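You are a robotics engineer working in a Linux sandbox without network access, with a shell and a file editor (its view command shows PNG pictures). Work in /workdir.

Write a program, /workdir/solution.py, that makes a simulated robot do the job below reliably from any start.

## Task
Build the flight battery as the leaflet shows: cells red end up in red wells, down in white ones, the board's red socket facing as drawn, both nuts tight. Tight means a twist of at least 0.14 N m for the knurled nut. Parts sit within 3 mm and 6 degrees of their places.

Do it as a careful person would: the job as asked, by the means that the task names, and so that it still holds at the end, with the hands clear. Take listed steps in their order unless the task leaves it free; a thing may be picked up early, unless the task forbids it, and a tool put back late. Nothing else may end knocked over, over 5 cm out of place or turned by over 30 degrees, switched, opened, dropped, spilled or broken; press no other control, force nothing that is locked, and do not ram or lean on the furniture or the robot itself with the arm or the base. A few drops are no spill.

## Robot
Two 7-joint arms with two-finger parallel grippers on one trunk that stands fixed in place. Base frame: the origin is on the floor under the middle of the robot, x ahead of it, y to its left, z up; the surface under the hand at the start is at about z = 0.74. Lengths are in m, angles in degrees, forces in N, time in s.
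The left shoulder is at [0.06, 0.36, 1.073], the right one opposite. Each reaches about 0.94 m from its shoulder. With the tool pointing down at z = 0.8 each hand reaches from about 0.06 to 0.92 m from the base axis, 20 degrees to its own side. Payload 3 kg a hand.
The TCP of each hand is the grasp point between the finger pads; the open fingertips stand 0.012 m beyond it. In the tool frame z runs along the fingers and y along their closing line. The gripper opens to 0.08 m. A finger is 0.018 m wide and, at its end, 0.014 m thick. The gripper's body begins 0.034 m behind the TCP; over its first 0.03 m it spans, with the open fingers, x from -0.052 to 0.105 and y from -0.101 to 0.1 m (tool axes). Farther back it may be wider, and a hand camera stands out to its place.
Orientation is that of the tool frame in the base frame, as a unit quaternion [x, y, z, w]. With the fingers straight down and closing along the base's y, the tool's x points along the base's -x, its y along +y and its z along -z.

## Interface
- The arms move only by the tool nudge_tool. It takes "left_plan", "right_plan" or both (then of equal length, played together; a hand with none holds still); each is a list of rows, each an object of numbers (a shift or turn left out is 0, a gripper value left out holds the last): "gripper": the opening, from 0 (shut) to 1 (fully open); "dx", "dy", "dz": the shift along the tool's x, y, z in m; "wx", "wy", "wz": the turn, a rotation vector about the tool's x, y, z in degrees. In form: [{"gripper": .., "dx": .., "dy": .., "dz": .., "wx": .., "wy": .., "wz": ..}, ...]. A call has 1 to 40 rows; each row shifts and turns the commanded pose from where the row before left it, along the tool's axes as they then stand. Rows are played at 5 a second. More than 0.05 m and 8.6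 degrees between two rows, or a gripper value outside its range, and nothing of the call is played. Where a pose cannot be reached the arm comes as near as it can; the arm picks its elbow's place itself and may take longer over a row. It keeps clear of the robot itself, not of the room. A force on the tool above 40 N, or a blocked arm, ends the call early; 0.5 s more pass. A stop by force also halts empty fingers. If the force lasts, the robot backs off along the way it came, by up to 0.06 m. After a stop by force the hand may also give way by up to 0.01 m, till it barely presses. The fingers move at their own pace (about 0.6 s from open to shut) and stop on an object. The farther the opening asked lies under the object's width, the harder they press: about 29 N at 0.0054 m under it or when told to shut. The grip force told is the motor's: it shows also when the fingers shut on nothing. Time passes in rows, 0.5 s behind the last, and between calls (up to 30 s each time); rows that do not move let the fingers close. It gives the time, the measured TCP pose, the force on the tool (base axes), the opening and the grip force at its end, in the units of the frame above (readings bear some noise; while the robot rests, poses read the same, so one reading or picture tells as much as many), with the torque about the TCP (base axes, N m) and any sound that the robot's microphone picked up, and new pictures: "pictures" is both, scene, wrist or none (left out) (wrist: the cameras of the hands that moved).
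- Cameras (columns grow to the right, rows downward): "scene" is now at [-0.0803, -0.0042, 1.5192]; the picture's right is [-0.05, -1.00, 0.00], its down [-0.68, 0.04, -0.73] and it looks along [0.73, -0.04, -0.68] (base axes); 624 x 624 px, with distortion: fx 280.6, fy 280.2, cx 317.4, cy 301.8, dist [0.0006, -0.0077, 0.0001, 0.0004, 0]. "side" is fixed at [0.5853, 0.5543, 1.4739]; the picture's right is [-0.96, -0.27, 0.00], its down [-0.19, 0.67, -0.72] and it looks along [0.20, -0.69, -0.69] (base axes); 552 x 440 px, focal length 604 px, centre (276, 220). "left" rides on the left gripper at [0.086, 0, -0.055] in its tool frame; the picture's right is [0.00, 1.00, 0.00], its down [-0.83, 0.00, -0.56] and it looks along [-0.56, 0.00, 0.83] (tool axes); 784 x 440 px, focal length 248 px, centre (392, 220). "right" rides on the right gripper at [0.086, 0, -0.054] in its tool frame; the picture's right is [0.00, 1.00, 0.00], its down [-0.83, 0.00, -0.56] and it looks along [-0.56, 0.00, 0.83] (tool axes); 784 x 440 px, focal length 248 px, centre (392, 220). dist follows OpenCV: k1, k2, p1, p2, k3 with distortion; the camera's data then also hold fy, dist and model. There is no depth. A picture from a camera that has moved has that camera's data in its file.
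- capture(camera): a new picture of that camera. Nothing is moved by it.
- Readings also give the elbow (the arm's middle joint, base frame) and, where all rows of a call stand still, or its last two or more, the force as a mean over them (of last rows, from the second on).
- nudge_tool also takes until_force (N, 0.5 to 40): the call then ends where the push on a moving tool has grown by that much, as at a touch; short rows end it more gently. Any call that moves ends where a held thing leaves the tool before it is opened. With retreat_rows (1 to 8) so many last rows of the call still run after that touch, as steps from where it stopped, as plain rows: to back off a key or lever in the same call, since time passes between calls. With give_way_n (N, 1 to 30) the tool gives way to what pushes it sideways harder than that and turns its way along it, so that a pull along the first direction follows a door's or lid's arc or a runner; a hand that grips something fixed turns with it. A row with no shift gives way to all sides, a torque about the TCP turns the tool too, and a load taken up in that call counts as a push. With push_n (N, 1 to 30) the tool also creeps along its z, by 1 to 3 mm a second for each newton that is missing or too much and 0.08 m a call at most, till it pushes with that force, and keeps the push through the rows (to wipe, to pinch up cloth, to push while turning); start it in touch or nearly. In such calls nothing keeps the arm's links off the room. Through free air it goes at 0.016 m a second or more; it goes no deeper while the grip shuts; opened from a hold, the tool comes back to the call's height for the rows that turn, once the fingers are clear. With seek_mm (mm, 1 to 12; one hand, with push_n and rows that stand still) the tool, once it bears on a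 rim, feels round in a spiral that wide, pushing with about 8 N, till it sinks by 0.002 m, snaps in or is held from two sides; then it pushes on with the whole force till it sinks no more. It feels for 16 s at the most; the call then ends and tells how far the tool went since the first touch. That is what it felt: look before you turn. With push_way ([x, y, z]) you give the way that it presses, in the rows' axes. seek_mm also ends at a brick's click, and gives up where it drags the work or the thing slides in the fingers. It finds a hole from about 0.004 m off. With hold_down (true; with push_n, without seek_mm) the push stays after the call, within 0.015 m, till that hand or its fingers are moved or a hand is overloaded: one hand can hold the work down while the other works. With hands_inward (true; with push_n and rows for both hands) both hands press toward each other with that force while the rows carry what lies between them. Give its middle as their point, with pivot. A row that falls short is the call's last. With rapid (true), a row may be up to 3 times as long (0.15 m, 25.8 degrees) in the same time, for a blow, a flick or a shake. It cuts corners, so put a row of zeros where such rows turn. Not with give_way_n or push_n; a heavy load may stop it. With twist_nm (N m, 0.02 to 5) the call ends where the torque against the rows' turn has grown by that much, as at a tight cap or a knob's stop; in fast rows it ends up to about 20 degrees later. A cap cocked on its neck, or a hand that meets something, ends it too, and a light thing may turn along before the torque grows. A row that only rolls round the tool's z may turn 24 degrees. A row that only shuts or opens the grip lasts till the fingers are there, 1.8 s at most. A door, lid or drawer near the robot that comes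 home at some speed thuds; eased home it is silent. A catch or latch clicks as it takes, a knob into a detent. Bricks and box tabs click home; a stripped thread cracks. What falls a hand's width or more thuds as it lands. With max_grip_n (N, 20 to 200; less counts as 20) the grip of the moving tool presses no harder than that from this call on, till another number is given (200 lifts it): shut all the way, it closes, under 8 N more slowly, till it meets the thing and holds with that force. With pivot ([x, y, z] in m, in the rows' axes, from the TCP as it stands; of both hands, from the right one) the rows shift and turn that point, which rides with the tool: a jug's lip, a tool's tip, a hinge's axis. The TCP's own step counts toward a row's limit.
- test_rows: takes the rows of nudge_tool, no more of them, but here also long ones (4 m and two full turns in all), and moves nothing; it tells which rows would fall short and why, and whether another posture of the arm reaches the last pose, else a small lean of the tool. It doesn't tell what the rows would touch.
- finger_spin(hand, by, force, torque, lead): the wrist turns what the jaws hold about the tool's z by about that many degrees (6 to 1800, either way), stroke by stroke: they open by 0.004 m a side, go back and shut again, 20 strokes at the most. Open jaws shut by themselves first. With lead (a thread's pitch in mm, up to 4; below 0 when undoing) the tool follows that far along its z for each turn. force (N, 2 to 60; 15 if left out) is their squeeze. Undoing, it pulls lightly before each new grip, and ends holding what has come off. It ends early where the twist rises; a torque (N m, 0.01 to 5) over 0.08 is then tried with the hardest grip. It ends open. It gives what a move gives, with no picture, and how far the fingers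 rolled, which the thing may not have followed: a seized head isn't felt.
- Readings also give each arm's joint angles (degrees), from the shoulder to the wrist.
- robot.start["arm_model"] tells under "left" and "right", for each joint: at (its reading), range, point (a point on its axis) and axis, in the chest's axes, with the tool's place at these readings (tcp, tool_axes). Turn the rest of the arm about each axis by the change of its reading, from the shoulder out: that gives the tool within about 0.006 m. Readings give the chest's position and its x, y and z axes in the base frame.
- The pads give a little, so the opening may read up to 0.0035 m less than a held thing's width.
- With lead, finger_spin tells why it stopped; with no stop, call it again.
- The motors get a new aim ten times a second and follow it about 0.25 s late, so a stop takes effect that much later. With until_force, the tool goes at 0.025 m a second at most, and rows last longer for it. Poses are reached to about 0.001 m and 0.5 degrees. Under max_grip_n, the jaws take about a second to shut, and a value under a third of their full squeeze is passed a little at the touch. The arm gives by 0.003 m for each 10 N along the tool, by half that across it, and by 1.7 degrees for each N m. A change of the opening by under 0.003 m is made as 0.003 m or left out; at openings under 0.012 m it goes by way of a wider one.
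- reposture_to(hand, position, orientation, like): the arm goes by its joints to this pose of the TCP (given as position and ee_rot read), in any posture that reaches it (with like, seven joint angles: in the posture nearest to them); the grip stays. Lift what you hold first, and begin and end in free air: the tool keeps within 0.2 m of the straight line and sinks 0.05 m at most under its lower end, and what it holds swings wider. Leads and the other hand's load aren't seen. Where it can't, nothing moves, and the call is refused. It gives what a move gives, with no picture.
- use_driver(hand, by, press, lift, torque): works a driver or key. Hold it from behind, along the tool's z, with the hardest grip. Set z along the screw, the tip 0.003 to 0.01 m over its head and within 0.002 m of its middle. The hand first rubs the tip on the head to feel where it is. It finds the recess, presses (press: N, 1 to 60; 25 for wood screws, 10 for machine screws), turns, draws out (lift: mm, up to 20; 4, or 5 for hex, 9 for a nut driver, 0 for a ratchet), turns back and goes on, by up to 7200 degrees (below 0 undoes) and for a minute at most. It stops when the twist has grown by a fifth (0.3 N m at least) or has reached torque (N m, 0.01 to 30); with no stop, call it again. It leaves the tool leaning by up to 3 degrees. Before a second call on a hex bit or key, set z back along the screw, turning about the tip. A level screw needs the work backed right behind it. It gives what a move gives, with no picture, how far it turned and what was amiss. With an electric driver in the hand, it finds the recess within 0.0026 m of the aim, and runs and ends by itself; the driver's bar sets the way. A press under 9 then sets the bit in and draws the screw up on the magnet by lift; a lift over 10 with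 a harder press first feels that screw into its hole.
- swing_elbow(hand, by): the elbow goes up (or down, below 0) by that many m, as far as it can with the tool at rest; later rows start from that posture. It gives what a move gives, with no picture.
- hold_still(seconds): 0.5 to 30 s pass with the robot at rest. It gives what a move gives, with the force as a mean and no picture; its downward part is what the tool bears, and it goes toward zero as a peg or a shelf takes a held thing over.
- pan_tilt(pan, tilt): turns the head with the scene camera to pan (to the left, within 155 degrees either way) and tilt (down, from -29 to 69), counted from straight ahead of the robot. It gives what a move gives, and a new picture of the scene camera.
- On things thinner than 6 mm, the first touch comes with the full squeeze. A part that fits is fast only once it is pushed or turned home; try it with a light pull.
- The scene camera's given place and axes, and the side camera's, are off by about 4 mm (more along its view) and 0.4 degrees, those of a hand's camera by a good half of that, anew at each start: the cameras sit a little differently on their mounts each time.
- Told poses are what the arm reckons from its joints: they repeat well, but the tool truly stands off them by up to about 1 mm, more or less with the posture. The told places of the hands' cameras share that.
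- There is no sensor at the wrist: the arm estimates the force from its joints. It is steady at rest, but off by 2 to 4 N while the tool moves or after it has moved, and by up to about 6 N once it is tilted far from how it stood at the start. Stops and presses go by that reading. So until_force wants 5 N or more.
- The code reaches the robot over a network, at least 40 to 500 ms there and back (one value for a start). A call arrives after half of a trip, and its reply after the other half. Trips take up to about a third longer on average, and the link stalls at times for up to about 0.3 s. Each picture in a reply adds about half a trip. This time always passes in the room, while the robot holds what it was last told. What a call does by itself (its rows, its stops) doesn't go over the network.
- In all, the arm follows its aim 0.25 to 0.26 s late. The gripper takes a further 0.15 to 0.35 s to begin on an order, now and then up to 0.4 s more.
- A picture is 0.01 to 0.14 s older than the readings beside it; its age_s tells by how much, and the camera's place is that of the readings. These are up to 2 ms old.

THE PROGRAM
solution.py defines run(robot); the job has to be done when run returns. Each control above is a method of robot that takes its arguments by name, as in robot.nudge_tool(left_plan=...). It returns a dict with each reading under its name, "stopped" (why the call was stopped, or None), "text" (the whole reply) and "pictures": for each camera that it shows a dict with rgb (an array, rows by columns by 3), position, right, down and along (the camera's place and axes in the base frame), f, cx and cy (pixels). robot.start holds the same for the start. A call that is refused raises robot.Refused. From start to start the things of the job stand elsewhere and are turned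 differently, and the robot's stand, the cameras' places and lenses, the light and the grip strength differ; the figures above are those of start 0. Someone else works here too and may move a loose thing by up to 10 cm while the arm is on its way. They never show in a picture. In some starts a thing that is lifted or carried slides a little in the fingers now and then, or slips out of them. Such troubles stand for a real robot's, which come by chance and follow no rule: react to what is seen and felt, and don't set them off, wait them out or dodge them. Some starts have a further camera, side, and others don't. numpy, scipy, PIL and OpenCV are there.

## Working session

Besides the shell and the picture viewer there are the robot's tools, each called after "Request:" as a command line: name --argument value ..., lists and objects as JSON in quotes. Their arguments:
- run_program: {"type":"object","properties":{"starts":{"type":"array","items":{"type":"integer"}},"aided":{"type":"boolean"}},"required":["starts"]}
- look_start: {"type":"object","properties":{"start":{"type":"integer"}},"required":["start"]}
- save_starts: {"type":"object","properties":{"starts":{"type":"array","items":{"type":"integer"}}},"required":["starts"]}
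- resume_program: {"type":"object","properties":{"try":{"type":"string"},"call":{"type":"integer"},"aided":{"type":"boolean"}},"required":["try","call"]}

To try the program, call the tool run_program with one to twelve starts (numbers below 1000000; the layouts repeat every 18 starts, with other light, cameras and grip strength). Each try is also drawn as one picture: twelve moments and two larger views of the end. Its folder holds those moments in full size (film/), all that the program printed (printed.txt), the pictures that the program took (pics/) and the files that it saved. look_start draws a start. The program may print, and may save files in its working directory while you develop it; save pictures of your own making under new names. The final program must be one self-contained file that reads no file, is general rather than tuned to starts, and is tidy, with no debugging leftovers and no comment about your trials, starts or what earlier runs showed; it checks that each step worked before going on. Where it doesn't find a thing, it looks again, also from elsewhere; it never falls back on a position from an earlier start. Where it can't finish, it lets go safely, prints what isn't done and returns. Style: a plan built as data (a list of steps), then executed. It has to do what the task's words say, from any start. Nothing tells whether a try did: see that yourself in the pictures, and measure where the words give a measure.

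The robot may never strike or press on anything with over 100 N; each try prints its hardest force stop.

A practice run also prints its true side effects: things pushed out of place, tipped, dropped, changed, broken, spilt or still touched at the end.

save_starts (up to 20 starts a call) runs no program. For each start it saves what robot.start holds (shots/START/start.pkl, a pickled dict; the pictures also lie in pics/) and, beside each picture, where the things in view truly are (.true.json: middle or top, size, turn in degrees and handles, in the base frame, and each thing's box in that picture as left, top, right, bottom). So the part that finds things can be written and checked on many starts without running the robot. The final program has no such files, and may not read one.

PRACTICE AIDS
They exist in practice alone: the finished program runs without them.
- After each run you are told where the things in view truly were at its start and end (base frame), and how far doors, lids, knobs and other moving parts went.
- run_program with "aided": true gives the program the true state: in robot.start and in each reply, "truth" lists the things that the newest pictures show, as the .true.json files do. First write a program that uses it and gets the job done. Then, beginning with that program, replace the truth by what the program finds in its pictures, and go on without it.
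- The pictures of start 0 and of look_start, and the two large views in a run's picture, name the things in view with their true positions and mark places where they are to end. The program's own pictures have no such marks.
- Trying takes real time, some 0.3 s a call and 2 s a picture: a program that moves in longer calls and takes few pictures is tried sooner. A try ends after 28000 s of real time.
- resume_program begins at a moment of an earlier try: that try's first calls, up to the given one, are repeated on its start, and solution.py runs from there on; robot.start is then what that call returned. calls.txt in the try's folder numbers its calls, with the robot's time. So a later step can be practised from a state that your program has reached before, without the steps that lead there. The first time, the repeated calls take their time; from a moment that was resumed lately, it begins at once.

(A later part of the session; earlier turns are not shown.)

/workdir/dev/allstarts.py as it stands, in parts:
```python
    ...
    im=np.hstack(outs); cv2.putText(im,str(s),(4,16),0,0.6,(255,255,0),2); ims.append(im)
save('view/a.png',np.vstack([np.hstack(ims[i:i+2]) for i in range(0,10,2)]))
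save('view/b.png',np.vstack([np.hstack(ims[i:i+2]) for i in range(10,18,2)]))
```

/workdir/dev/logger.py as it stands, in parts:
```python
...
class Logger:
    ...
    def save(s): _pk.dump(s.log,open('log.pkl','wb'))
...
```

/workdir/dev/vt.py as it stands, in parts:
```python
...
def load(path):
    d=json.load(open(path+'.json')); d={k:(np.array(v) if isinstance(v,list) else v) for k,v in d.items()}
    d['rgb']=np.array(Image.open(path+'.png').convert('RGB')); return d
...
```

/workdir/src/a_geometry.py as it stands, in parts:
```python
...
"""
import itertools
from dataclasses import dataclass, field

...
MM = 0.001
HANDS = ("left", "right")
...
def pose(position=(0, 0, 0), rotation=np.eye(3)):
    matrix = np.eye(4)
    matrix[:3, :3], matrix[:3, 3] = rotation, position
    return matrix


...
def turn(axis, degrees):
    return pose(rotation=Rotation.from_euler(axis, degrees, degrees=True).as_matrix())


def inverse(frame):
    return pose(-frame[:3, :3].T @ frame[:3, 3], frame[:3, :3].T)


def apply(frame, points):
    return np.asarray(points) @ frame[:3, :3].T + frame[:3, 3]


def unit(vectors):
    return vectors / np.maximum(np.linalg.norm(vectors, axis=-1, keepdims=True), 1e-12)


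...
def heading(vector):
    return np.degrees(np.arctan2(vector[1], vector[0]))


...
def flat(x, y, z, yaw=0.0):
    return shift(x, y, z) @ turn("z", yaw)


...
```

Request:
run_program --starts '[30]' --aided true

```text
start 30: the program ran to its end; ended at 181 s after 88 calls; force stops 0; side effects: none; picture: runs/015_start30/film.png
truly, at the start (base frame, m): pack base middle [0.603, -0.043, 0.78], turned -93.0 degrees; flight cell middle [0.663, 0.146, 0.776], turned -66.0 degrees; flight cell middle [0.679, 0.107, 0.776], turned -16.0 degrees; flight cell middle [0.701, 0.163, 0.776], turned 34.0 degrees; flight cell middle [0.718, 0.124, 0.776], turned 84.0 degrees; flight cell middle [0.739, 0.18, 0.776], turned 134.0 degrees; flight cell middle [0.756, 0.141, 0.776], turned -176.0 degrees; cell spacer middle [0.842, -0.338, 0.746], turned -89.0 degrees; contact board middle [0.782, -0.087, 0.748], turned -81.0 degrees; knurled nut middle [0.589, -0.287, 0.746], turned -150.0 degrees; knurled nut middle [0.674, -0.291, 0.746], turned 126.0 degrees; cell holder middle [0.709, 0.144, 0.748], turned -66.0 degrees; receiver middle [0.72, -0.525, 0.767], turned -90.0 degrees; card holder middle [0.72, -0.525, 0.747], turned -90.0 degrees
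truly, at the end (base frame, m): pack base middle [0.603, -0.044, 0.78], turned -93.0 degrees; flight cell middle [0.663, 0.146, 0.776], turned -66.0 degrees; flight cell middle [0.68, 0.107, 0.776], turned -16.0 degrees; flight cell middle [0.701, 0.163, 0.776], turned 34.0 degrees; flight cell middle [0.718, 0.124, 0.776], turned 84.0 degrees; flight cell middle [0.739, 0.18, 0.776], turned 134.0 degrees; flight cell middle [0.756, 0.141, 0.776], turned -176.0 degrees; cell spacer middle [0.842, -0.338, 0.746], turned -89.0 degrees; contact board middle [0.782, -0.087, 0.748], turned -81.0 degrees; knurled nut middle [0.59, -0.287, 0.746], turned -151.0 degrees; knurled nut middle [0.674, -0.291, 0.746], turned 126.0 degrees; cell holder middle [0.709, 0.144, 0.748], turned -66.0 degrees; flight battery leaflet middle [1.017, -0.064, 0.873], turned -93.0 degrees; receiver middle [0.72, -0.525, 0.767], turned -90.0 degrees; card holder middle [0.72, -0.525, 0.747], turned -90.0 degrees
6
 err [1.  0.5 2.2] [-0.03 -0.09 -0.17] l [0.664, 0.1465, 0.8822] F [-0.9, 0.8, -1.7] T [-0.01, -0.21, -0.01] w 0.0304 0.0 None 151.7
 err [ 0.7 -0.1  2.2] [-0.06 -0.28 -0.15] l [0.6797, 0.1069, 0.8822] F [2.1, -1.1, 0.6] T [0.26, 0.15, -0.05] w 0.0304 0.0 None 152.8
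 err [ 0.7 -0.8  2.2] [-0.08 -0.17 -0.15] l [0.6797, 0.1062, 0.8042] F [0.0, -0.2, -2.1] T [0.14, -0.08, 0.05] w 0.0304 0.1 None 154.7
grip l [0.6796, 0.1062, 0.8043] F [0.0, -0.2, -2.0] T [0.14, -0.09, 0.06] w 0.0172 32.2 None 155.9
 err [ 0.7 -0.6  2.3] [-0.08 -0.17 -0.15] l [0.6797, 0.1064, 0.8143] F [1.9, 0.0, -1.9] T [0.07, 0.18, 0.05] w 0.0172 32.3 None 157.7
 err [ 0.9 -0.6  1.8] [-0.08 -0.17 -0.15] l [0.6799, 0.1064, 0.8918] F [1.2, -0.9, -2.8] T [0.12, 0.01, -0.03] w 0.0172 31.6 None 160.2
[([0.68, 0.107, 0.864], 179)] [0.6799 0.1064 0.8918]
 err [ 0.2 -0.7  2. ] [-0.06 -0.28 -0.15] l [0.6792, 0.1063, 0.832] F [0.4, -1.4, -1.8] T [0.18, -0.01, 0.01] w 0.0172 31.7 None 161.8
 err [ 0.5 -0.4  2.6] [-0.08 -0.17 -0.15] l [0.6795, 0.1066, 0.8056] F [0.4, -1.4, -0.8] T [0.22, -0.07, 0.18] w 0.0172 32.2 None 163.9
grip l [0.6795, 0.1064, 0.8055] F [0.3, -1.2, -1.5] T [0.21, -0.14, 0.17] w 0.0302 0.0 None 165.2
 err [ 0.3 -0.3  2.3] [-0.08 -0.17 -0.15] l [0.6793, 0.1067, 0.8823] F [2.6, -0.2, -3.2] T [0.13, 0.14, 0.05] w 0.0302 0.1 None 166.4
 err [ 0.  -0.9  3.2] [-0.3  -0.1  -0.18] l [0.701, 0.1621, 0.8832] F [0.8, -2.1, -0.2] T [0.22, -0.04, 0.13] w 0.0302 0.0 None 167.5
 err [ 0.2  0.9 -0.6] [0.09 0.02 0.13] l [0.7012, 0.1639, 0.8014] F [-0.8, -3.5, -0.6] T [0.44, -0.28, 0.17] w 0.0302 0.1 None 169.5
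grip l [0.7012, 0.1641, 0.8014] F [-0.8, -3.2, -0.6] T [0.41, -0.3, 0.15] w 0.0174 31.6 None 170.9
 err [ 0.2  0.6 -1.3] [0.09 0.02 0.13] l [0.7012, 0.1636, 0.8107] F [0.4, -1.8, -1.9] T [0.23, -0.16, 0.06] w 0.0174 31.6 None 172.8
 err [-0.2  0.8 -1. ] [0.09 0.02 0.13] l [0.7008, 0.1638, 0.889] F [1.5, 0.6, -2.2] T [-0.07, 0.05, 0.05] w 0.0174 32.6 None 175.2
[([0.7, 0.163, 0.864], 0)] [0.7008 0.1638 0.889 ]
 err [ 0.5  1.  -1.1] [0.09 0.02 0.13] l [0.7015, 0.164, 0.8289] F [1.9, 0.4, -1.9] T [0.11, 0.05, 0.08] w 0.0174 31.9 None 176.8
 err [ 0.6  1.5 -0.2] [0.09 0.02 0.13] l [0.7016, 0.1645, 0.8028] F [1.9, -1.9, -1.9] T [0.21, 0.0, 0.08] w 0.0174 31.7 None 178.9
grip l [0.7017, 0.1645, 0.8027] F [2.2, -1.6, -1.8] T [0.24, -0.02, 0.1] w 0.0304 0.1 None 180.2
 err [ 0.5  0.7 -0.8] [0.09 0.02 0.13] l [0.7015, 0.1637, 0.8792] F [-0.4, -0.4, -2.1] T [0.14, -0.29, 0.12] w 0.0304 0.1 None 181.3
```

```bash
cd /workdir; ls runs/015_start30; grep -v '^ err' runs/015_start30/printed.txt | cut -c1-200 | head -60; python - <<'E'
import pickle, numpy as np
exec(open('src/a_geometry.py').read())
np.set_printoptions(suppress=True,precision=2,linewidth=200)
L=pickle.load(open('runs/015_start30/log.pkl','rb'))
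for d in L[:24]:
    for h,c in d['pictures'].items():
        if h not in HANDS: continue
        tool=pose(d[h+'_position'],Rotation.from_quat(d[h+'_ee_rot']).as_matrix())
        cam=pose(c['position'],np.column_stack([c['right'],c['down'],c['along']]))
        M=inverse(tool)@cam
        print(h,d[h+'_position'],round(heading(-tool[:3,0])),M[:3,3]*1000,Rotation.from_matrix(M[:3,:3]).as_euler('zyx',degrees=True),c['age_s'])
E
```

```text
calls.txt
film
film.png
log.pkl
pics
printed.txt
solution.py
   >> [([0.603, -0.043, 0.78], -93.0, 0, [0.74, 0.82])]
grip r [0.6015, -0.0913, 0.8017] F [0.2, -0.2, 0.2] T [-0.17, -0.11, 0.09] w 0.0044 31.7 None 64.5
   >> [([0.602, -0.044, 0.82], -93.0, 0, [0.779, 0.861])]
   >> [([0.611, -0.066, 0.82], -33.0, 0, [0.779, 0.861])]
   >> [([0.603, -0.043, 0.82], -93.0, 0, [0.779, 0.861])]
   | stopped in row 12 (right hand): the force on the tool changed by as much as was asked; the commanded pose now lies on the row's line, as far along as the tool got
grip r [0.6006, -0.0908, 0.8016] F [0.3, 0.9, -1.3] T [-0.23, -0.11, -0.03] w 0.0304 0.1 None 76.9
   >> [([0.603, -0.043, 0.78], -93.0, 0, [0.74, 0.82])]
   >> [([0.603, -0.043, 0.78], -93.0, 0, [0.74, 0.82])]
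grip r [0.5998, -0.091, 0.7997] F [1.0, 0.1, -1.3] T [-0.17, 0.16, 0.06] w 0.0044 32.2 None 85.5
   >> [([0.602, -0.043, 0.82], -93.0, 0, [0.78, 0.861])]
   >> [([0.61, -0.064, 0.82], -33.0, 0, [0.78, 0.861])]
   >> [([0.602, -0.043, 0.82], -93.0, 0, [0.78, 0.861])]
   | stopped in row 12 (right hand): the force on the tool changed by as much as was asked; the commanded pose now lies on the row's line, as far along as the tool got
grip r [0.6003, -0.0915, 0.7995] F [0.7, 2.5, -0.6] T [-0.4, 0.05, 0.06] w 0.0304 0.1 None 97.9
   >> [([0.603, -0.044, 0.78], -93.0, 0, [0.74, 0.82])]
   >> [([0.589, -0.287, 0.746], -150.0, 0, [0.74, 0.753]), ([0.674, -0.291, 0.746], 126.0, 0, [0.74, 0.753])]
grip r [0.5898, -0.2862, 0.7552] F [1.2, 0.2, -0.4] T [-0.21, 0.06, 0.02] w 0.0189 31.7 None 106.4
   >> [([0.589, -0.287, 0.747], -150.0, 0, [0.74, 0.753]), ([0.674, -0.291, 0.746], 126.0, 0, [0.74, 0.753])]
   >> [([0.589, -0.287, 0.771], -150.0, 0, [0.765, 0.778]), ([0.674, -0.291, 0.746], 126.0, 0, [0.74, 0.753])]
grip r [0.5904, -0.2866, 0.7565] F [0.1, 0.4, -2.1] T [-0.19, -0.1, 0.17] w 0.0399 0.0 None 111.4
   >> [([0.59, -0.287, 0.746], -150.0, 0, [0.74, 0.753]), ([0.674, -0.291, 0.746], 126.0, 0, [0.74, 0.753])]
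grip r [0.5866, -0.2863, 0.7552] F [0.7, 0.2, -1.2] T [-0.16, -0.07, 0.04] w 0.0189 32.2 None 117.0
   >> [([0.589, -0.287, 0.747], -150.0, 0, [0.74, 0.753]), ([0.674, -0.291, 0.746], 126.0, 0, [0.74, 0.753])]
   >> [([0.59, -0.287, 0.772], -150.0, 0, [0.765, 0.778]), ([0.674, -0.291, 0.746], 126.0, 0, [0.74, 0.753])]
grip r [0.5867, -0.2864, 0.7561] F [1.2, 0.7, 0.4] T [-0.06, -0.05, -0.03] w 0.0399 0.1 None 122.0
   >> [([0.589, -0.287, 0.746], -150.0, 0, [0.74, 0.753]), ([0.674, -0.291, 0.746], 126.0, 0, [0.74, 0.753])]
grip r [0.5922, -0.2866, 0.7555] F [1.9, 0.8, -0.9] T [-0.24, 0.1, 0.05] w 0.0189 32.0 None 127.4
   >> [([0.589, -0.287, 0.747], -151.0, 0, [0.74, 0.753]), ([0.674, -0.291, 0.746], 126.0, 0, [0.74, 0.753])]
   >> [([0.589, -0.287, 0.771], -151.0, 0, [0.764, 0.777]), ([0.674, -0.291, 0.746], 126.0, 0, [0.74, 0.753])]
grip r [0.5926, -0.2865, 0.7562] F [0.1, 0.2, -0.7] T [-0.14, -0.3, 0.06] w 0.0399 0.0 None 132.4
grip l [0.6631, 0.1453, 0.8041] F [0.2, -0.2, -2.5] T [0.04, -0.07, 0.0] w 0.0174 32.2 None 141.5
[([0.662, 0.146, 0.865], 1)] [0.6626 0.1452 0.892 ]
grip l [0.6636, 0.1454, 0.8053] F [0.1, -0.8, -0.9] T [0.15, -0.13, 0.01] w 0.0304 0.1 None 150.6
grip l [0.6796, 0.1062, 0.8043] F [0.0, -0.2, -2.0] T [0.14, -0.09, 0.06] w 0.0172 32.2 None 155.9
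[([0.68, 0.107, 0.864], 179)] [0.6799 0.1064 0.8918]
grip l [0.6795, 0.1064, 0.8055] F [0.3, -1.2, -1.5] T [0.21, -0.14, 0.17] w 0.0302 0.0 None 165.2
grip l [0.7012, 0.1641, 0.8014] F [-0.8, -3.2, -0.6] T [0.41, -0.3, 0.15] w 0.0174 31.6 None 170.9
[([0.7, 0.163, 0.864], 0)] [0.7008 0.1638 0.889 ]
grip l [0.7017, 0.1645, 0.8027] F [2.2, -1.6, -1.8] T [0.24, -0.02, 0.1] w 0.0304 0.1 None 180.2
right [0.539, -0.2768, 1.0195] 0 [ 85.91   0.5  -54.03] [ 89.95 -34.3   -0.06] 0.076
left [0.6085, 0.2075, 1.0404] 0 [ 86.41   0.3  -55.43] [ 89.9  -34.29  -0.08] 0.085
right [0.628, -0.0858, 0.8697] -60 [ 86.2   -0.22 -54.48] [ 89.9  -34.18  -0.03] 0.092
right [0.603, -0.0429, 0.9996] -60 [ 86.31   0.19 -54.48] [ 89.87 -34.2   -0.03] 0.09
right [0.6537, -0.0423, 0.8699] 0 [ 85.89   0.28 -54.57] [ 89.88 -34.23  -0.15] 0.101
right [0.6029, -0.043, 1.0001] 0 [ 85.8    0.23 -54.4 ] [ 89.85 -34.21  -0.1 ] 0.099
right [0.6035, 0.0071, 0.87] 90 [ 85.     0.15 -54.3 ] [ 89.91 -34.21  -0.11] 0.098
right [0.6032, -0.043, 1.0008] 90 [ 84.8    0.35 -54.3 ] [ 89.96 -34.21  -0.06] 0.096
right [0.5532, -0.0428, 0.8711] 180 [ 85.39  -0.66 -54.57] [ 89.86 -34.15  -0.1 ] 0.081
right [0.603, -0.0429, 1.0009] -180 [ 85.4   -0.49 -54.3 ] [ 89.92 -34.14  -0.  ] 0.102
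right [0.4499, -0.4, 1.051] 0 [ 85.8    0.63 -54.5 ] [ 89.94 -34.2   -0.02] 0.098
left [0.6282, 0.0001, 0.8698] 60 [ 85.75   0.81 -55.57] [ 89.95 -34.2   -0.09] 0.079
left [0.6032, -0.043, 1.0005] 60 [ 85.61   0.77 -55.47] [ 89.93 -34.23  -0.1 ] 0.1
left [0.6534, -0.0425, 0.8702] 0 [ 86.21   0.22 -55.33] [ 89.93 -34.29  -0.06] 0.099
left [0.6029, -0.0429, 1.0007] 0 [ 86.1    0.22 -55.4 ] [ 89.89 -34.2   -0.09] 0.096
left [0.6035, -0.0927, 0.8707] -90 [ 85.82  -0.68 -55.52] [ 89.98 -34.17  -0.03] 0.075
left [0.6028, -0.0428, 1.0009] -90 [ 85.92  -0.68 -55.52] [ 89.93 -34.18  -0.05] 0.096
left [0.554, -0.0432, 0.8714] 180 [ 85.02  -0.22 -55.46] [ 89.91 -34.21  -0.04] 0.071
left [0.6033, -0.0424, 1.001] 180 [ 84.92  -0.52 -55.66] [ 89.89 -34.23  -0.04] 0.079
left [0.4494, 0.4006, 1.0514] 0 [ 86.48   0.43 -55.45] [ 89.93 -34.19  -0.09] 0.102
right [0.5838, -0.0432, 0.9521] 0 [ 85.78   0.44 -54.54] [ 89.91 -34.19  -0.04] 0.075
right [0.6015, -0.0913, 0.8017] -3 [ 85.76   0.48 -54.43] [ 89.98 -34.22  -0.02] 0.091
```

```bash
cd /workdir; cat > dev/data.py <<'E'
import pickle, glob, numpy as np, json
from PIL import Image
def replies(run):
    """replies of a run that have pictures, with rgb attached"""
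    d=sorted(glob.glob(f'/workdir/runs/{run}*'))[-1]
    L=pickle.load(open(d+'/log.pkl','rb'))
    files={}
    for f in sorted(glob.glob(d+'/pics/*.json')):
        if 'true' in f: continue
        j=json.load(open(f)); cam=f[:-5].split('_')[-1]
        files.setdefault(cam,[]).append((np.array(j['position']),j.get('age_s'),f[:-5]+'.png'))
    out=[]
    for i,e in enumerate(L):
        for cam,c in e['pictures'].items():
            for k,(p,age,f) in enumerate(files.get(cam,[])):
                if np.abs(p-c['position']).max()<2e-4:
                    c['file']=f; files[cam]=files[cam][k+1:]; break
        e['i']=i
        if e['pictures']: out.append(e)
    return out
def rgb(e,cam):
    c=e['pictures'][cam]
    if 'rgb' not in c: c['rgb']=np.array(Image.open(c['file']).convert('RGB'))
    return c
def start(s): return pickle.load(open(f'/workdir/shots/{s}/start.pkl','rb'))
E
python - <<'E'
import sys; sys.path.insert(0,'dev')
from data import *; from vt import *
R=replies('015')
for e in R:
    for c in e['pictures']: print(e['i'],c,e['pictures'][c].get('file','??').split('/')[-1],end=' | ')
ims=[]
for e in R[1:9:2]+R[10:18:2]:
    h=list(e['pictures'])[0]; c=rgb(e,h); c={k:(np.array(v) if isinstance(v,list) else v) for k,v in c.items()}
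    ims.append(c['rgb'][60:330,230:560])
im=np.vstack([np.hstack(ims[:4]),np.hstack(ims[4:])])
save('view/a.png',cv2.resize(im,None,fx=1.4,fy=1.4,interpolation=cv2.INTER_CUBIC))
E
```

```text
0 scene 000_scene.png | 0 right 000_right.png | 0 left 000_left.png | 0 side 000_side.png | 2 right 002_right.png | 3 right 003_right.png | 4 right 005_right.png | 5 right 006_right.png | 6 right 007_right.png | 7 right 009_right.png | 8 right 010_right.png | 9 right 012_right.png | 10 right 013_right.png | 11 left 015_left.png | 12 left 016_left.png | 13 left 018_left.png | 14 left 019_left.png | 15 left 020_left.png | 16 left 022_left.png | 17 left 023_left.png | 18 left 025_left.png | 19 left 026_left.png | 20 right 028_right.png | 23 right 032_right.png | 24 right 033_right.png | 25 right 034_right.png | 26 right 036_right.png | 29 right 040_right.png | 30 right 041_right.png | 33 right 045_right.png | 34 right 046_right.png | 35 right 048_right.png | 36 right 049_right.png | 39 right 053_right.png | 40 right 055_right.png | 42 right 057_right.png | 43 right 059_right.png | 44 right 060_right.png | 47 right 064_right.png | 49 right 066_right.png | 50 right 067_right.png | 51 right 068_right.png | 54 right 072_right.png | 56 right 075_right.png | 57 right 076_right.png | 58 right 077_right.png | 62 left 082_left.png | 63 left 083_left.png | 64 left 085_left.png | 65 left 086_left.png | 66 left 087_left.png | 71 left 093_left.png | 72 left 094_left.png | 73 left 095_left.png | 74 left 096_left.png | 75 left 098_left.png | 80 left 104_left.png | 81 left 105_left.png | 82 left 106_left.png | 83 left 107_left.png | 84 left 108_left.png | 
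```

View /workdir/view/a.png

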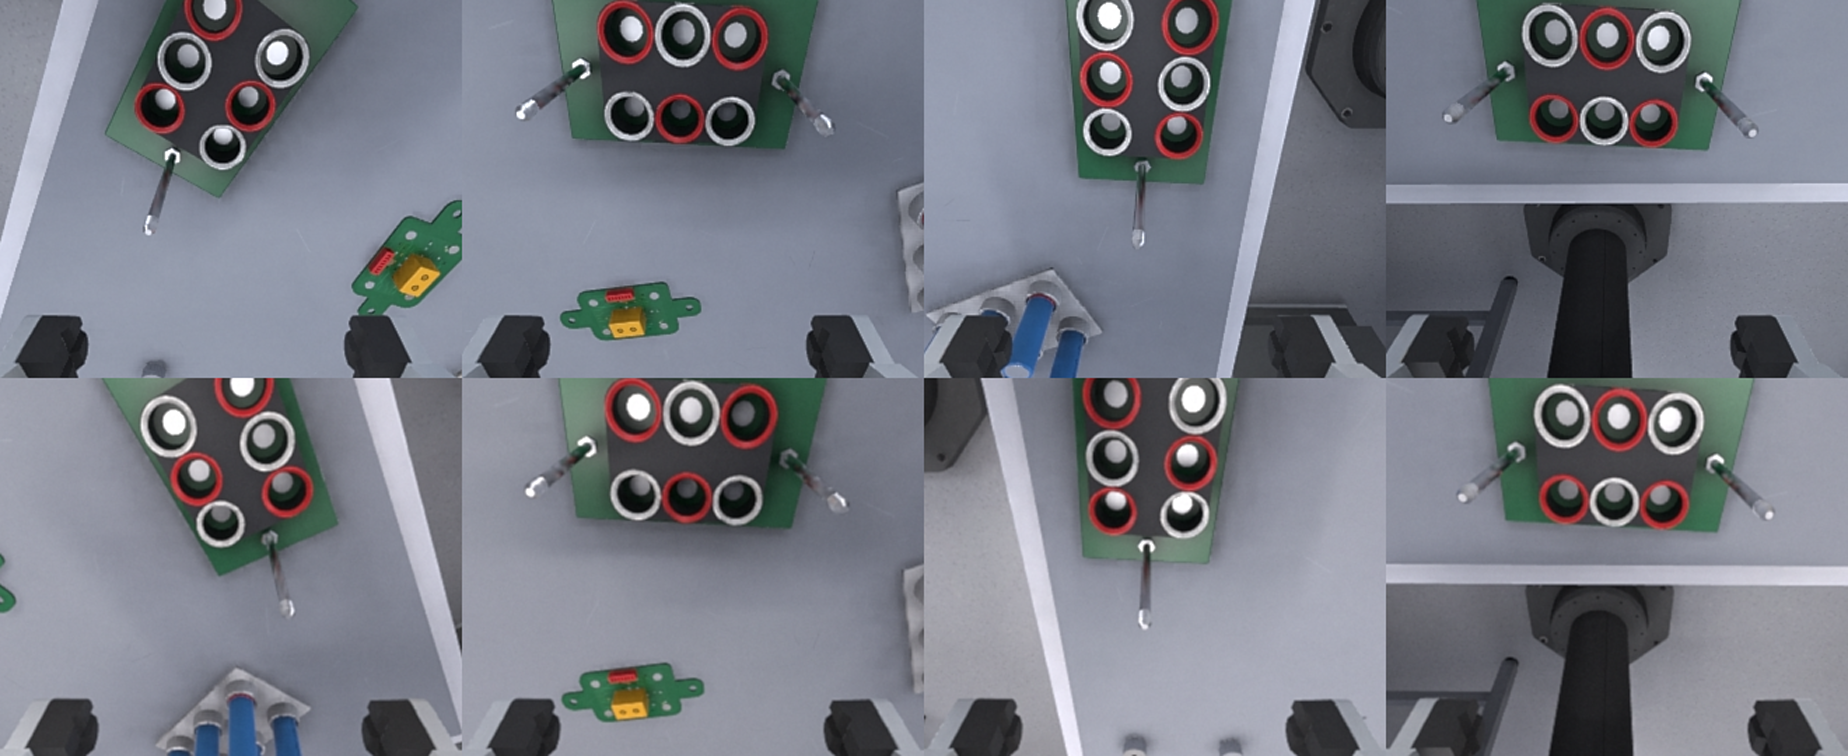

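```bash
cd /workdir; cat > src/b_models.py <<'E'


# ------------------------------------------------------------------ models

@dataclass(frozen=True)
class Solid:
    """An upright prism whose outline is a rounded rectangle, in millimetres.

    colour names what its edges are found by. Of a "body" the silhouette is
    used and of a "rim" the top edge; a "spot" is a flat mark of that colour
    and a "hole" a gap in it.
    """
    x: float
    y: float
    length: float
    width: float
    corner: float
    low: float
    high: float
    colour: str = ""
    kind: str = "body"

    @property
    def filled(self):
        return self.kind in ("body", "rim")

    def outside(self, points):
        """Signed distance of points from the outline, seen from above."""
        inner = np.array([self.length, self.width]) / 2 - self.corner
        q = np.abs(points[..., :2] - (self.x, self.y)) - inner
        return np.linalg.norm(np.maximum(q, 0), axis=-1) + np.minimum(q.max(-1), 0) - self.corner

    def outline(self, spacing=2.5):
        """Points around the outline and their outward normals."""
        a, b = self.length / 2 - self.corner, self.width / 2 - self.corner
        points, normals = [], []
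        for quarter, (along, across) in enumerate([(b, a), (a, b)] * 2):
            out = turn("z", 90 * quarter)[:2, :2]
            count = round(2 * along / spacing)
            for t in (np.arange(count) + 0.5) / max(count, 1):
                points.append(out @ (across + self.corner, (2 * t - 1) * along))
                normals.append(out[:, 0])
            count = max(round(self.corner * np.pi / 2 / spacing), 5) if self.corner else 0
            for t in (np.arange(count) + 0.5) / max(count, 1):
                normal = out @ (np.cos(t * np.pi / 2), np.sin(t * np.pi / 2))
                points.append(out @ (across, along) + self.corner * normal)
                normals.append(normal)
        return np.array(points) + (self.x, self.y), np.array(normals)

    def edges(self, eye):
        """Edge points as seen from the eye, their tangents, and the way out of the colour."""
        points, normals = cached_outline(self)
        facing = ((eye[:2] - points) * normals).sum(1) > 0
        outward = np.c_[normals, np.zeros(len(normals))] * (-1 if self.kind == "hole" else 1)
        tangents = np.cross((0, 0, 1), outward)
        top = np.c_[points, np.full(len(points), self.high)]
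        if self.kind != "body":
            return top, tangents, outward
        foot = np.c_[points, np.full(len(points), self.low)]
        upper, lower = facing != (eye[2] > self.high), facing != (eye[2] < self.low)
        parts = [(top[upper], tangents[upper], outward[upper] + (0, 0, 1)),
                 (foot[lower], tangents[lower], outward[lower] - (0, 0, 1))]
        if self.length == self.width == 2 * self.corner:
            toward = eye[:2] - (self.x, self.y)
            spread = np.arccos(min(self.corner / np.linalg.norm(toward), 1))
            heights = np.arange(self.low + 1.5, self.high - 1, 2.0)
            for angle in np.radians(heading(toward)) + np.array([-spread, spread]):
                out = np.tile((np.cos(angle), np.sin(angle), 0), (len(heights), 1))
                line = out * self.corner + (self.x, self.y, 0) + np.outer(heights, (0, 0, 1))
                parts.append((line, np.tile((0, 0, 1.0), (len(heights), 1)), out))
        return tuple(np.vstack(column) for column in zip(*parts))

    def hides(self, points, eye, margin):
        """Which points lie behind or inside this solid as seen from the eye."""
        middle = np.array([self.x, self.y, (self.low + self.high) / 2])
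        half = np.array([self.length, self.width, self.high - self.low]) / 2 + margin
        ray = eye - points
        ray[np.abs(ray) < 1e-9] = 1e-9
        a, b = (middle - half - points) / ray, (middle + half - points) / ray
        enter, leave = np.minimum(a, b).max(1).clip(0), np.maximum(a, b).min(1)
        halfway = points + ray * ((enter + leave) / 2)[:, None]
        return (enter < np.minimum(leave, 1)) & (self.outside(halfway) < margin)

    def raised(self, by, colour=None):
        return replace(self, low=self.low + by, high=self.high + by,
                       colour=self.colour if colour is None else colour)


cached_outline = functools.lru_cache(maxsize=None)(Solid.outline)


def disc(x, y, diameter, low, high, colour="", kind="body"):
    return Solid(x, y, diameter, diameter, diameter / 2, low, high, colour, kind)


def stacked(solids, height, colour=None):
    return tuple(solid.raised(height, colour) for solid in solids)


STUDS = (-48.0, 48.0)
STUD_TOP = 80.0
WELLS = {(x, y): "red" if (x == 0) == (y > 0) else "white"
         for y in (-17.6, 17.6) for x in (-24.0, 0.0, 24.0)}
WELL_TOP, WELL_FLOOR = 22.0, 4.7
CELL_LENGTH, CELL_WIDTH = 65.0, 18.0
SPACER_SEAT, SPACER_HEIGHT = 60.0, 11.0
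BOARD_SEAT, BOARD_HEIGHT = 71.0, 2.2
NUT_SEAT, NUT_HEIGHT = 73.2, 13.0

BASE = (Solid(0, 0, 118, 74, 0, 0, 2, "green"), Solid(0, 0, 72, 58, 11, 2, 21),
        *(disc(x, y, 23.6, 21, WELL_TOP, colour, "rim") for (x, y), colour in WELLS.items()),
        *(disc(x, 0, 4, 2, STUD_TOP) for x in STUDS))
CELLS = {
    "red": (disc(0, 0, CELL_WIDTH, 0, 53, "blue"), disc(0, 0, CELL_WIDTH, 53, CELL_LENGTH, "red"),
            disc(0, 0, 7, CELL_LENGTH, CELL_LENGTH, "red", "hole")),
    "white": (disc(0, 0, CELL_WIDTH, 0, 12, "red"), disc(0, 0, CELL_WIDTH, 12, CELL_LENGTH, "blue"),
              disc(0, 0, 14, CELL_LENGTH, CELL_LENGTH, "blue", "hole")),
}
SPACER = (Solid(0, 0, 72, 58, 9, 0, SPACER_HEIGHT, "amber"),
          Solid(0, 0, 112, 20, 10, 0, SPACER_HEIGHT, "amber"),
          *(disc(x, y, 12.4, 0, SPACER_HEIGHT, "amber", "hole") for x, y in WELLS),
          *(disc(x, 0, 5.3, 0, SPACER_HEIGHT, "amber", "hole") for x in STUDS))
BOARD = (Solid(0, 0, 72, 58, 9, 0, BOARD_HEIGHT, "green"),
         Solid(0, 0, 114, 20, 10, 0, BOARD_HEIGHT, "green"),
         Solid(0, 0, 24, 16, 0, BOARD_HEIGHT, 17, "amber"),
         Solid(0, -24, 21, 6, 0, BOARD_HEIGHT, 8, "red"))
NUT = (disc(0, 0, 19.6, 0, NUT_HEIGHT), disc(0, 0, 4.4, 0, NUT_HEIGHT, "white", "hole"))


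def finger_solids(opening):
    """The fingers in the tool's frame."""
    half = opening / MM / 2
    return tuple(Solid(0, side * (half + thick / 2), 18, thick, 0, low, high)
                 for side in (-1, 1) for thick, low, high in ((14, -9, 12), (20, -21, -9), (27, -34, -21)))
E
sed -i 's/^import itertools/import functools\nimport itertools/; s/import dataclass, field/import dataclass, field, replace/' src/a_geometry.py
cat > src/c_vision.py <<'E'


# ------------------------------------------------------------------ vision

FULL_COLOUR = {"green": 0.05, "red": 0.12, "amber": 0.12, "blue": 0.08}


class View:
    """A hand camera's picture, with the pose it was taken from."""

    def __init__(self, picture, tool, mount, opening, balance):
        self.tool, self.opening = tool, opening
        self.eye = tool @ mount
        self.focus = picture["f"]
        self.centre = np.array([picture["cx"], picture["cy"]]) - 0.5
        self.rgb = picture["rgb"].astype(np.float32) * balance
        self.in_front = [(finger_solids(opening), tool)]
        self.layers = {}

    def project(self, points):
        local = apply(inverse(self.eye), points)
        return self.centre + self.focus * local[..., :2] / np.maximum(local[..., 2:], 1e-3)

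    def within(self, pixels, border=3):
        return ((pixels > border) & (pixels < np.array(self.rgb.shape[1::-1]) - 1 - border)).all(-1)

    def amount(self, colour):
        """How much of the colour each pixel holds, in grey levels."""
        if colour not in self.layers:
            r, g, b = cv2.split(self.rgb)
            self.layers[colour] = np.maximum(0, {
                "green": lambda: g - np.maximum(r, b),
                "red": lambda: r - g - np.abs(g - b),
                "amber": lambda: np.minimum(r, g) - b,
                "blue": lambda: b - np.maximum(r, g),
                "white": lambda: np.minimum(np.minimum(r, g), b),
            }[colour]())
        return self.layers[colour]

    def share(self, colour):
        """From 0 where a pixel lacks the colour to 1 where it plainly has it."""
        if colour == "white":
            return (self.amount(colour) / np.median(self.amount(colour))).clip(0, 1)
        return (self.amount(colour) / (self.rgb.sum(2) + 30) / FULL_COLOUR[colour]).clip(0, 1)

    def sample(self, layer, pixels):
        pixels = pixels.astype(np.float32)
        return cv2.remap(layer, pixels[..., 0], pixels[..., 1], cv2.INTER_LINEAR,
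                         borderMode=cv2.BORDER_REPLICATE)

    def hidden(self, points, things, margin):
        """Which points the things, given as solids with their pose, hide from this view."""
        hidden = np.zeros(len(points), bool)
        for solids, frame in things:
            back = inverse(frame)
            local, eye = apply(back, points) / MM, apply(back, self.eye[:3, 3]) / MM
            for solid in solids:
                if solid.filled:
                    hidden |= solid.hides(local, eye, margin)
        return hidden


def visible_edges(view, solids, frame, others=()):
    """The model's edges that the view can show: points, tangents, ways out and colours."""
    eye = apply(inverse(frame), view.eye[:3, 3]) / MM
    found = []
    for solid in solids:
        if solid.colour:
            points, tangents, outward = solid.edges(eye)
            keep = np.ones(len(points), bool)
            for other in solids:
                if other is not solid and other.filled and (solid.filled or other.high > solid.high):
                    beside = points + 0.3 * outward
                    keep &= ~other.hides(beside, eye, 0.0)
            found.append((points[keep] * MM, tangents[keep], outward[keep], np.full(keep.sum(), solid.colour)))
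    points, tangents, outward, colours = (np.concatenate(column) for column in zip(*found))
    world = apply(frame, points)
    keep = view.within(view.project(world)) & ~view.hidden(world, [*view.in_front, *others], 1.0)
    return points[keep], tangents[keep], outward[keep], colours[keep]


def match_edges(view, frame, edges, reach):
    """Seeks each edge across itself: its normal in the picture, its offset, and whether it showed."""
    points, tangents, outward, colours = edges
    pixels = view.project(apply(frame, points))
    along = unit(view.project(apply(frame, points + 1e-4 * tangents)) - pixels)
    normals = along[:, ::-1] * (1, -1)
    out = view.project(apply(frame, points + 1e-4 * outward)) - pixels
    normals *= np.sign((out * normals).sum(1))[:, None]
    steps = np.arange(-reach - 1.5, reach + 1.6, 0.5)
    lines = pixels[:, None] + steps[:, None] * normals[:, None]
    falls = np.zeros((len(points), len(steps) - 4))
    for colour in set(colours):
        mine = colours == colour
        profile = sum(view.sample(view.amount(colour), lines[mine] + side * along[mine, None])
                      for side in (-1, 0, 1)) / 3
        falls[mine] = profile[:, :-4] + profile[:, 1:-3] - profile[:, 3:-1] - profile[:, 4:]
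    nearness = 1 - 0.5 * (steps[3:-3] / reach) ** 2
    best = (falls[:, 1:-1] * nearness).argmax(1) + 1
    before, peak, after = (falls[np.arange(len(best)), best + k] for k in (-1, 0, 1))
    offsets = steps[best + 2] + (0.25 * (before - after) / np.minimum(before - 2 * peak + after, -1e-6)).clip(-1, 1)
    showed = (peak > np.where(colours == "white", 25, 10)) & (peak >= np.maximum(before, after) * 0.97)
    return normals, offsets, showed


@dataclass
class Fit:
    pose: np.ndarray
    quality: float      # the share of the visible edges that lie where the model has them
    count: int          # how many edge points that are


def fit(views, solids, start, spread, others=(), reaches=(6, 4, 3, 2, 2), edges_of=visible_edges):
    """Moves the model onto its edges in the views.

    spread tells how far off the start may be, along the model's axes in
    millimetres and about them in degrees.
    """
    scale = np.array(spread, float) * np.repeat([MM, np.pi / 180], 3)
    frame, moved = start, np.zeros(6)
    for reach in reaches:
        slopes, offsets, seen = [], [], 0
        for view in views:
            edges = edges_of(view, solids, frame, others)
            if not len(edges[0]):
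                continue
            normals, offset, showed = match_edges(view, frame, edges, reach)
            points, normals = edges[0][showed], normals[showed]
            here = view.project(apply(frame, points))
            nudges = [np.tile(axis, (len(points), 1)) for axis in np.eye(3)]
            nudges += [np.cross(axis, points) for axis in np.eye(3)]
            slopes.append(np.column_stack([((view.project(apply(frame, points + 1e-5 * nudge)) - here)
                                            * normals).sum(1) / 1e-5 for nudge in nudges]) * scale)
            offsets.append(offset[showed])
            seen += len(showed)
        if sum(map(len, offsets)) < 6:
            return Fit(start, 0.0, 0)
        slopes, offsets = np.vstack(slopes), np.concatenate(offsets)
        step = np.zeros(6)
        for tolerance in np.linspace(reach, max(reach / 4, 0.5), 5):
            weights = 1 / (1 + ((offsets - slopes @ step) / tolerance) ** 2) ** 2
            step = np.linalg.solve(slopes.T @ (slopes * weights[:, None]) + np.eye(6),
                                   slopes.T @ (weights * offsets) - moved)
        moved += step
        change = moved * scale
        frame = start @ pose(change[:3], Rotation.from_rotvec(change[3:]).as_matrix())
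    count = int((np.abs(offsets - slopes @ step) < 1.0).sum())
    return Fit(frame, count / seen, count)
E
cat > dev/lib.py <<'E'
import sys, glob
sys.path.insert(0,'/workdir/dev')
from data import *
import types
_src=''.join(open(f).read() for f in sorted(glob.glob('/workdir/src/[a-z]_*.py')))
open('/tmp/sol_all.py','w').write(_src)
sys.path.insert(0,'/tmp')
from sol_all import *
np.set_printoptions(suppress=True,precision=2,linewidth=200)
def tool_of(e,h): return pose(e[h+'_position'],Rotation.from_quat(e[h+'_ee_rot']).as_matrix())
def cam_of(c): return pose(c['position'],np.column_stack([c['right'],c['down'],c['along']]))
def wb(im):
    m=np.median(im[40:280,150:630].reshape(-1,3),0); return (m.mean()/m).astype(np.float32)
def overlay(view,solids,frame,others=(),k=5,pad=12,edges_of=visible_edges):
    E=edges_of(view,solids,frame,others); uv=view.project(apply(frame,E[0]))
    n,off,ok=match_edges(view,frame,E,2)
    lo=np.maximum(np.floor(uv.min(0)-pad),0).astype(int); hi=np.ceil(uv.max(0)+pad).astype(int)
    im=cv2.resize(view.rgb[lo[1]:hi[1],lo[0]:hi[0]].clip(0,255).astype(np.uint8),None,fx=k,fy=k,interpolation=cv2.INTER_CUBIC)
    for p,o,g in zip(uv,off,ok):
        q=((p-lo+0.5)*k-0.5); cv2.circle(im,(int(round(q[0])),int(round(q[1]))),1,(0,255,255) if g and abs(o)<1 else (255,0,255),-1)
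    return im
def sheet(ims,path='/workdir/view/a.png',W=1800):
    rows=[];cur=[];w=0
    for im in ims:
        if w+im.shape[1]>W and cur: rows.append(cur);cur=[];w=0
        cur.append(im);w+=im.shape[1]
    rows.append(cur)
    out=[]
    for r in rows:
        H=max(i.shape[0] for i in r); row=np.zeros((H,max(W,sum(i.shape[1] for i in r)),3),np.uint8); x=0
        for i in r: row[:i.shape[0],x:x+i.shape[1]]=i; x+=i.shape[1]
        out.append(row[:,:W])
    Image.fromarray(np.vstack(out)).save(path)
def show(T): return '%s yaw %.2f tilt %s'%(T[:3,3]*1000,heading(T[:3,0]),np.degrees(T[:2,2]))
E
cat > dev/t1.py <<'E'
from lib import *
import time
R=replies('015'); e0=R[0]
ims=[]
for h,rr in (('right',R[1:9]),('left',R[10:18])):
    M=inverse(tool_of(e0,h))@cam_of(e0['pictures'][h]); bal=wb(rgb(e0,h)['rgb'])
    for e in rr:
        v=View(rgb(e,h),tool_of(e,h),M,0.08,bal)
        t=time.time(); F=fit([v],BASE,flat(0.603,-0.043,0.74,-93),(5,5,3,0.01,0.01,5)); print(h,show(F.pose),round(F.quality,2),F.count,round(time.time()-t,3))
        if e['i'] in(2,4,13): ims.append(overlay(v,BASE,F.pose,k=4))
sheet(ims)
E
cd dev; python t1.py
```

```text
right [600.71 -44.17 737.25] yaw -92.80 tilt [-0.  0.] 0.97 296 0.05
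right [601.19 -44.23 735.8 ] yaw -92.93 tilt [-0.  0.] 0.96 308 0.037
right [602.62 -45.47 737.49] yaw -92.86 tilt [-0. -0.] 0.91 288 0.033
right [602.84 -45.12 736.1 ] yaw -92.86 tilt [-0. -0.] 0.87 273 0.038
right [605.54 -43.15 737.26] yaw -92.88 tilt [ 0. -0.] 0.97 288 0.032
right [605.16 -42.51 734.79] yaw -92.76 tilt [ 0. -0.] 0.99 317 0.035
right [602.69 -40.41 737.12] yaw -92.91 tilt [0. 0.] 0.87 276 0.031
right [602.11 -41.12 736.02] yaw -92.89 tilt [0. 0.] 0.87 274 0.036
left [600.83 -43.26 740.97] yaw -93.05 tilt [-0. -0.] 0.98 295 0.033
left [601.08 -42.74 740.37] yaw -93.12 tilt [-0. -0.] 0.96 308 0.039
left [601.2  -41.55 741.32] yaw -93.08 tilt [-0. -0.] 0.9 286 0.032
left [602.43 -41.17 739.97] yaw -93.07 tilt [-0. -0.] 0.84 263 0.033
left [604.15 -42.02 741.07] yaw -93.09 tilt [-0.  0.] 0.98 287 0.03
left [604.49 -42.65 740.31] yaw -93.05 tilt [-0.  0.] 0.94 301 0.033
left [603.75 -45.01 740.95] yaw -93.14 tilt [0. 0.] 0.91 287 0.036
left [602.71 -45.26 739.64] yaw -93.19 tilt [ 0. -0.] 0.83 259 0.036
```

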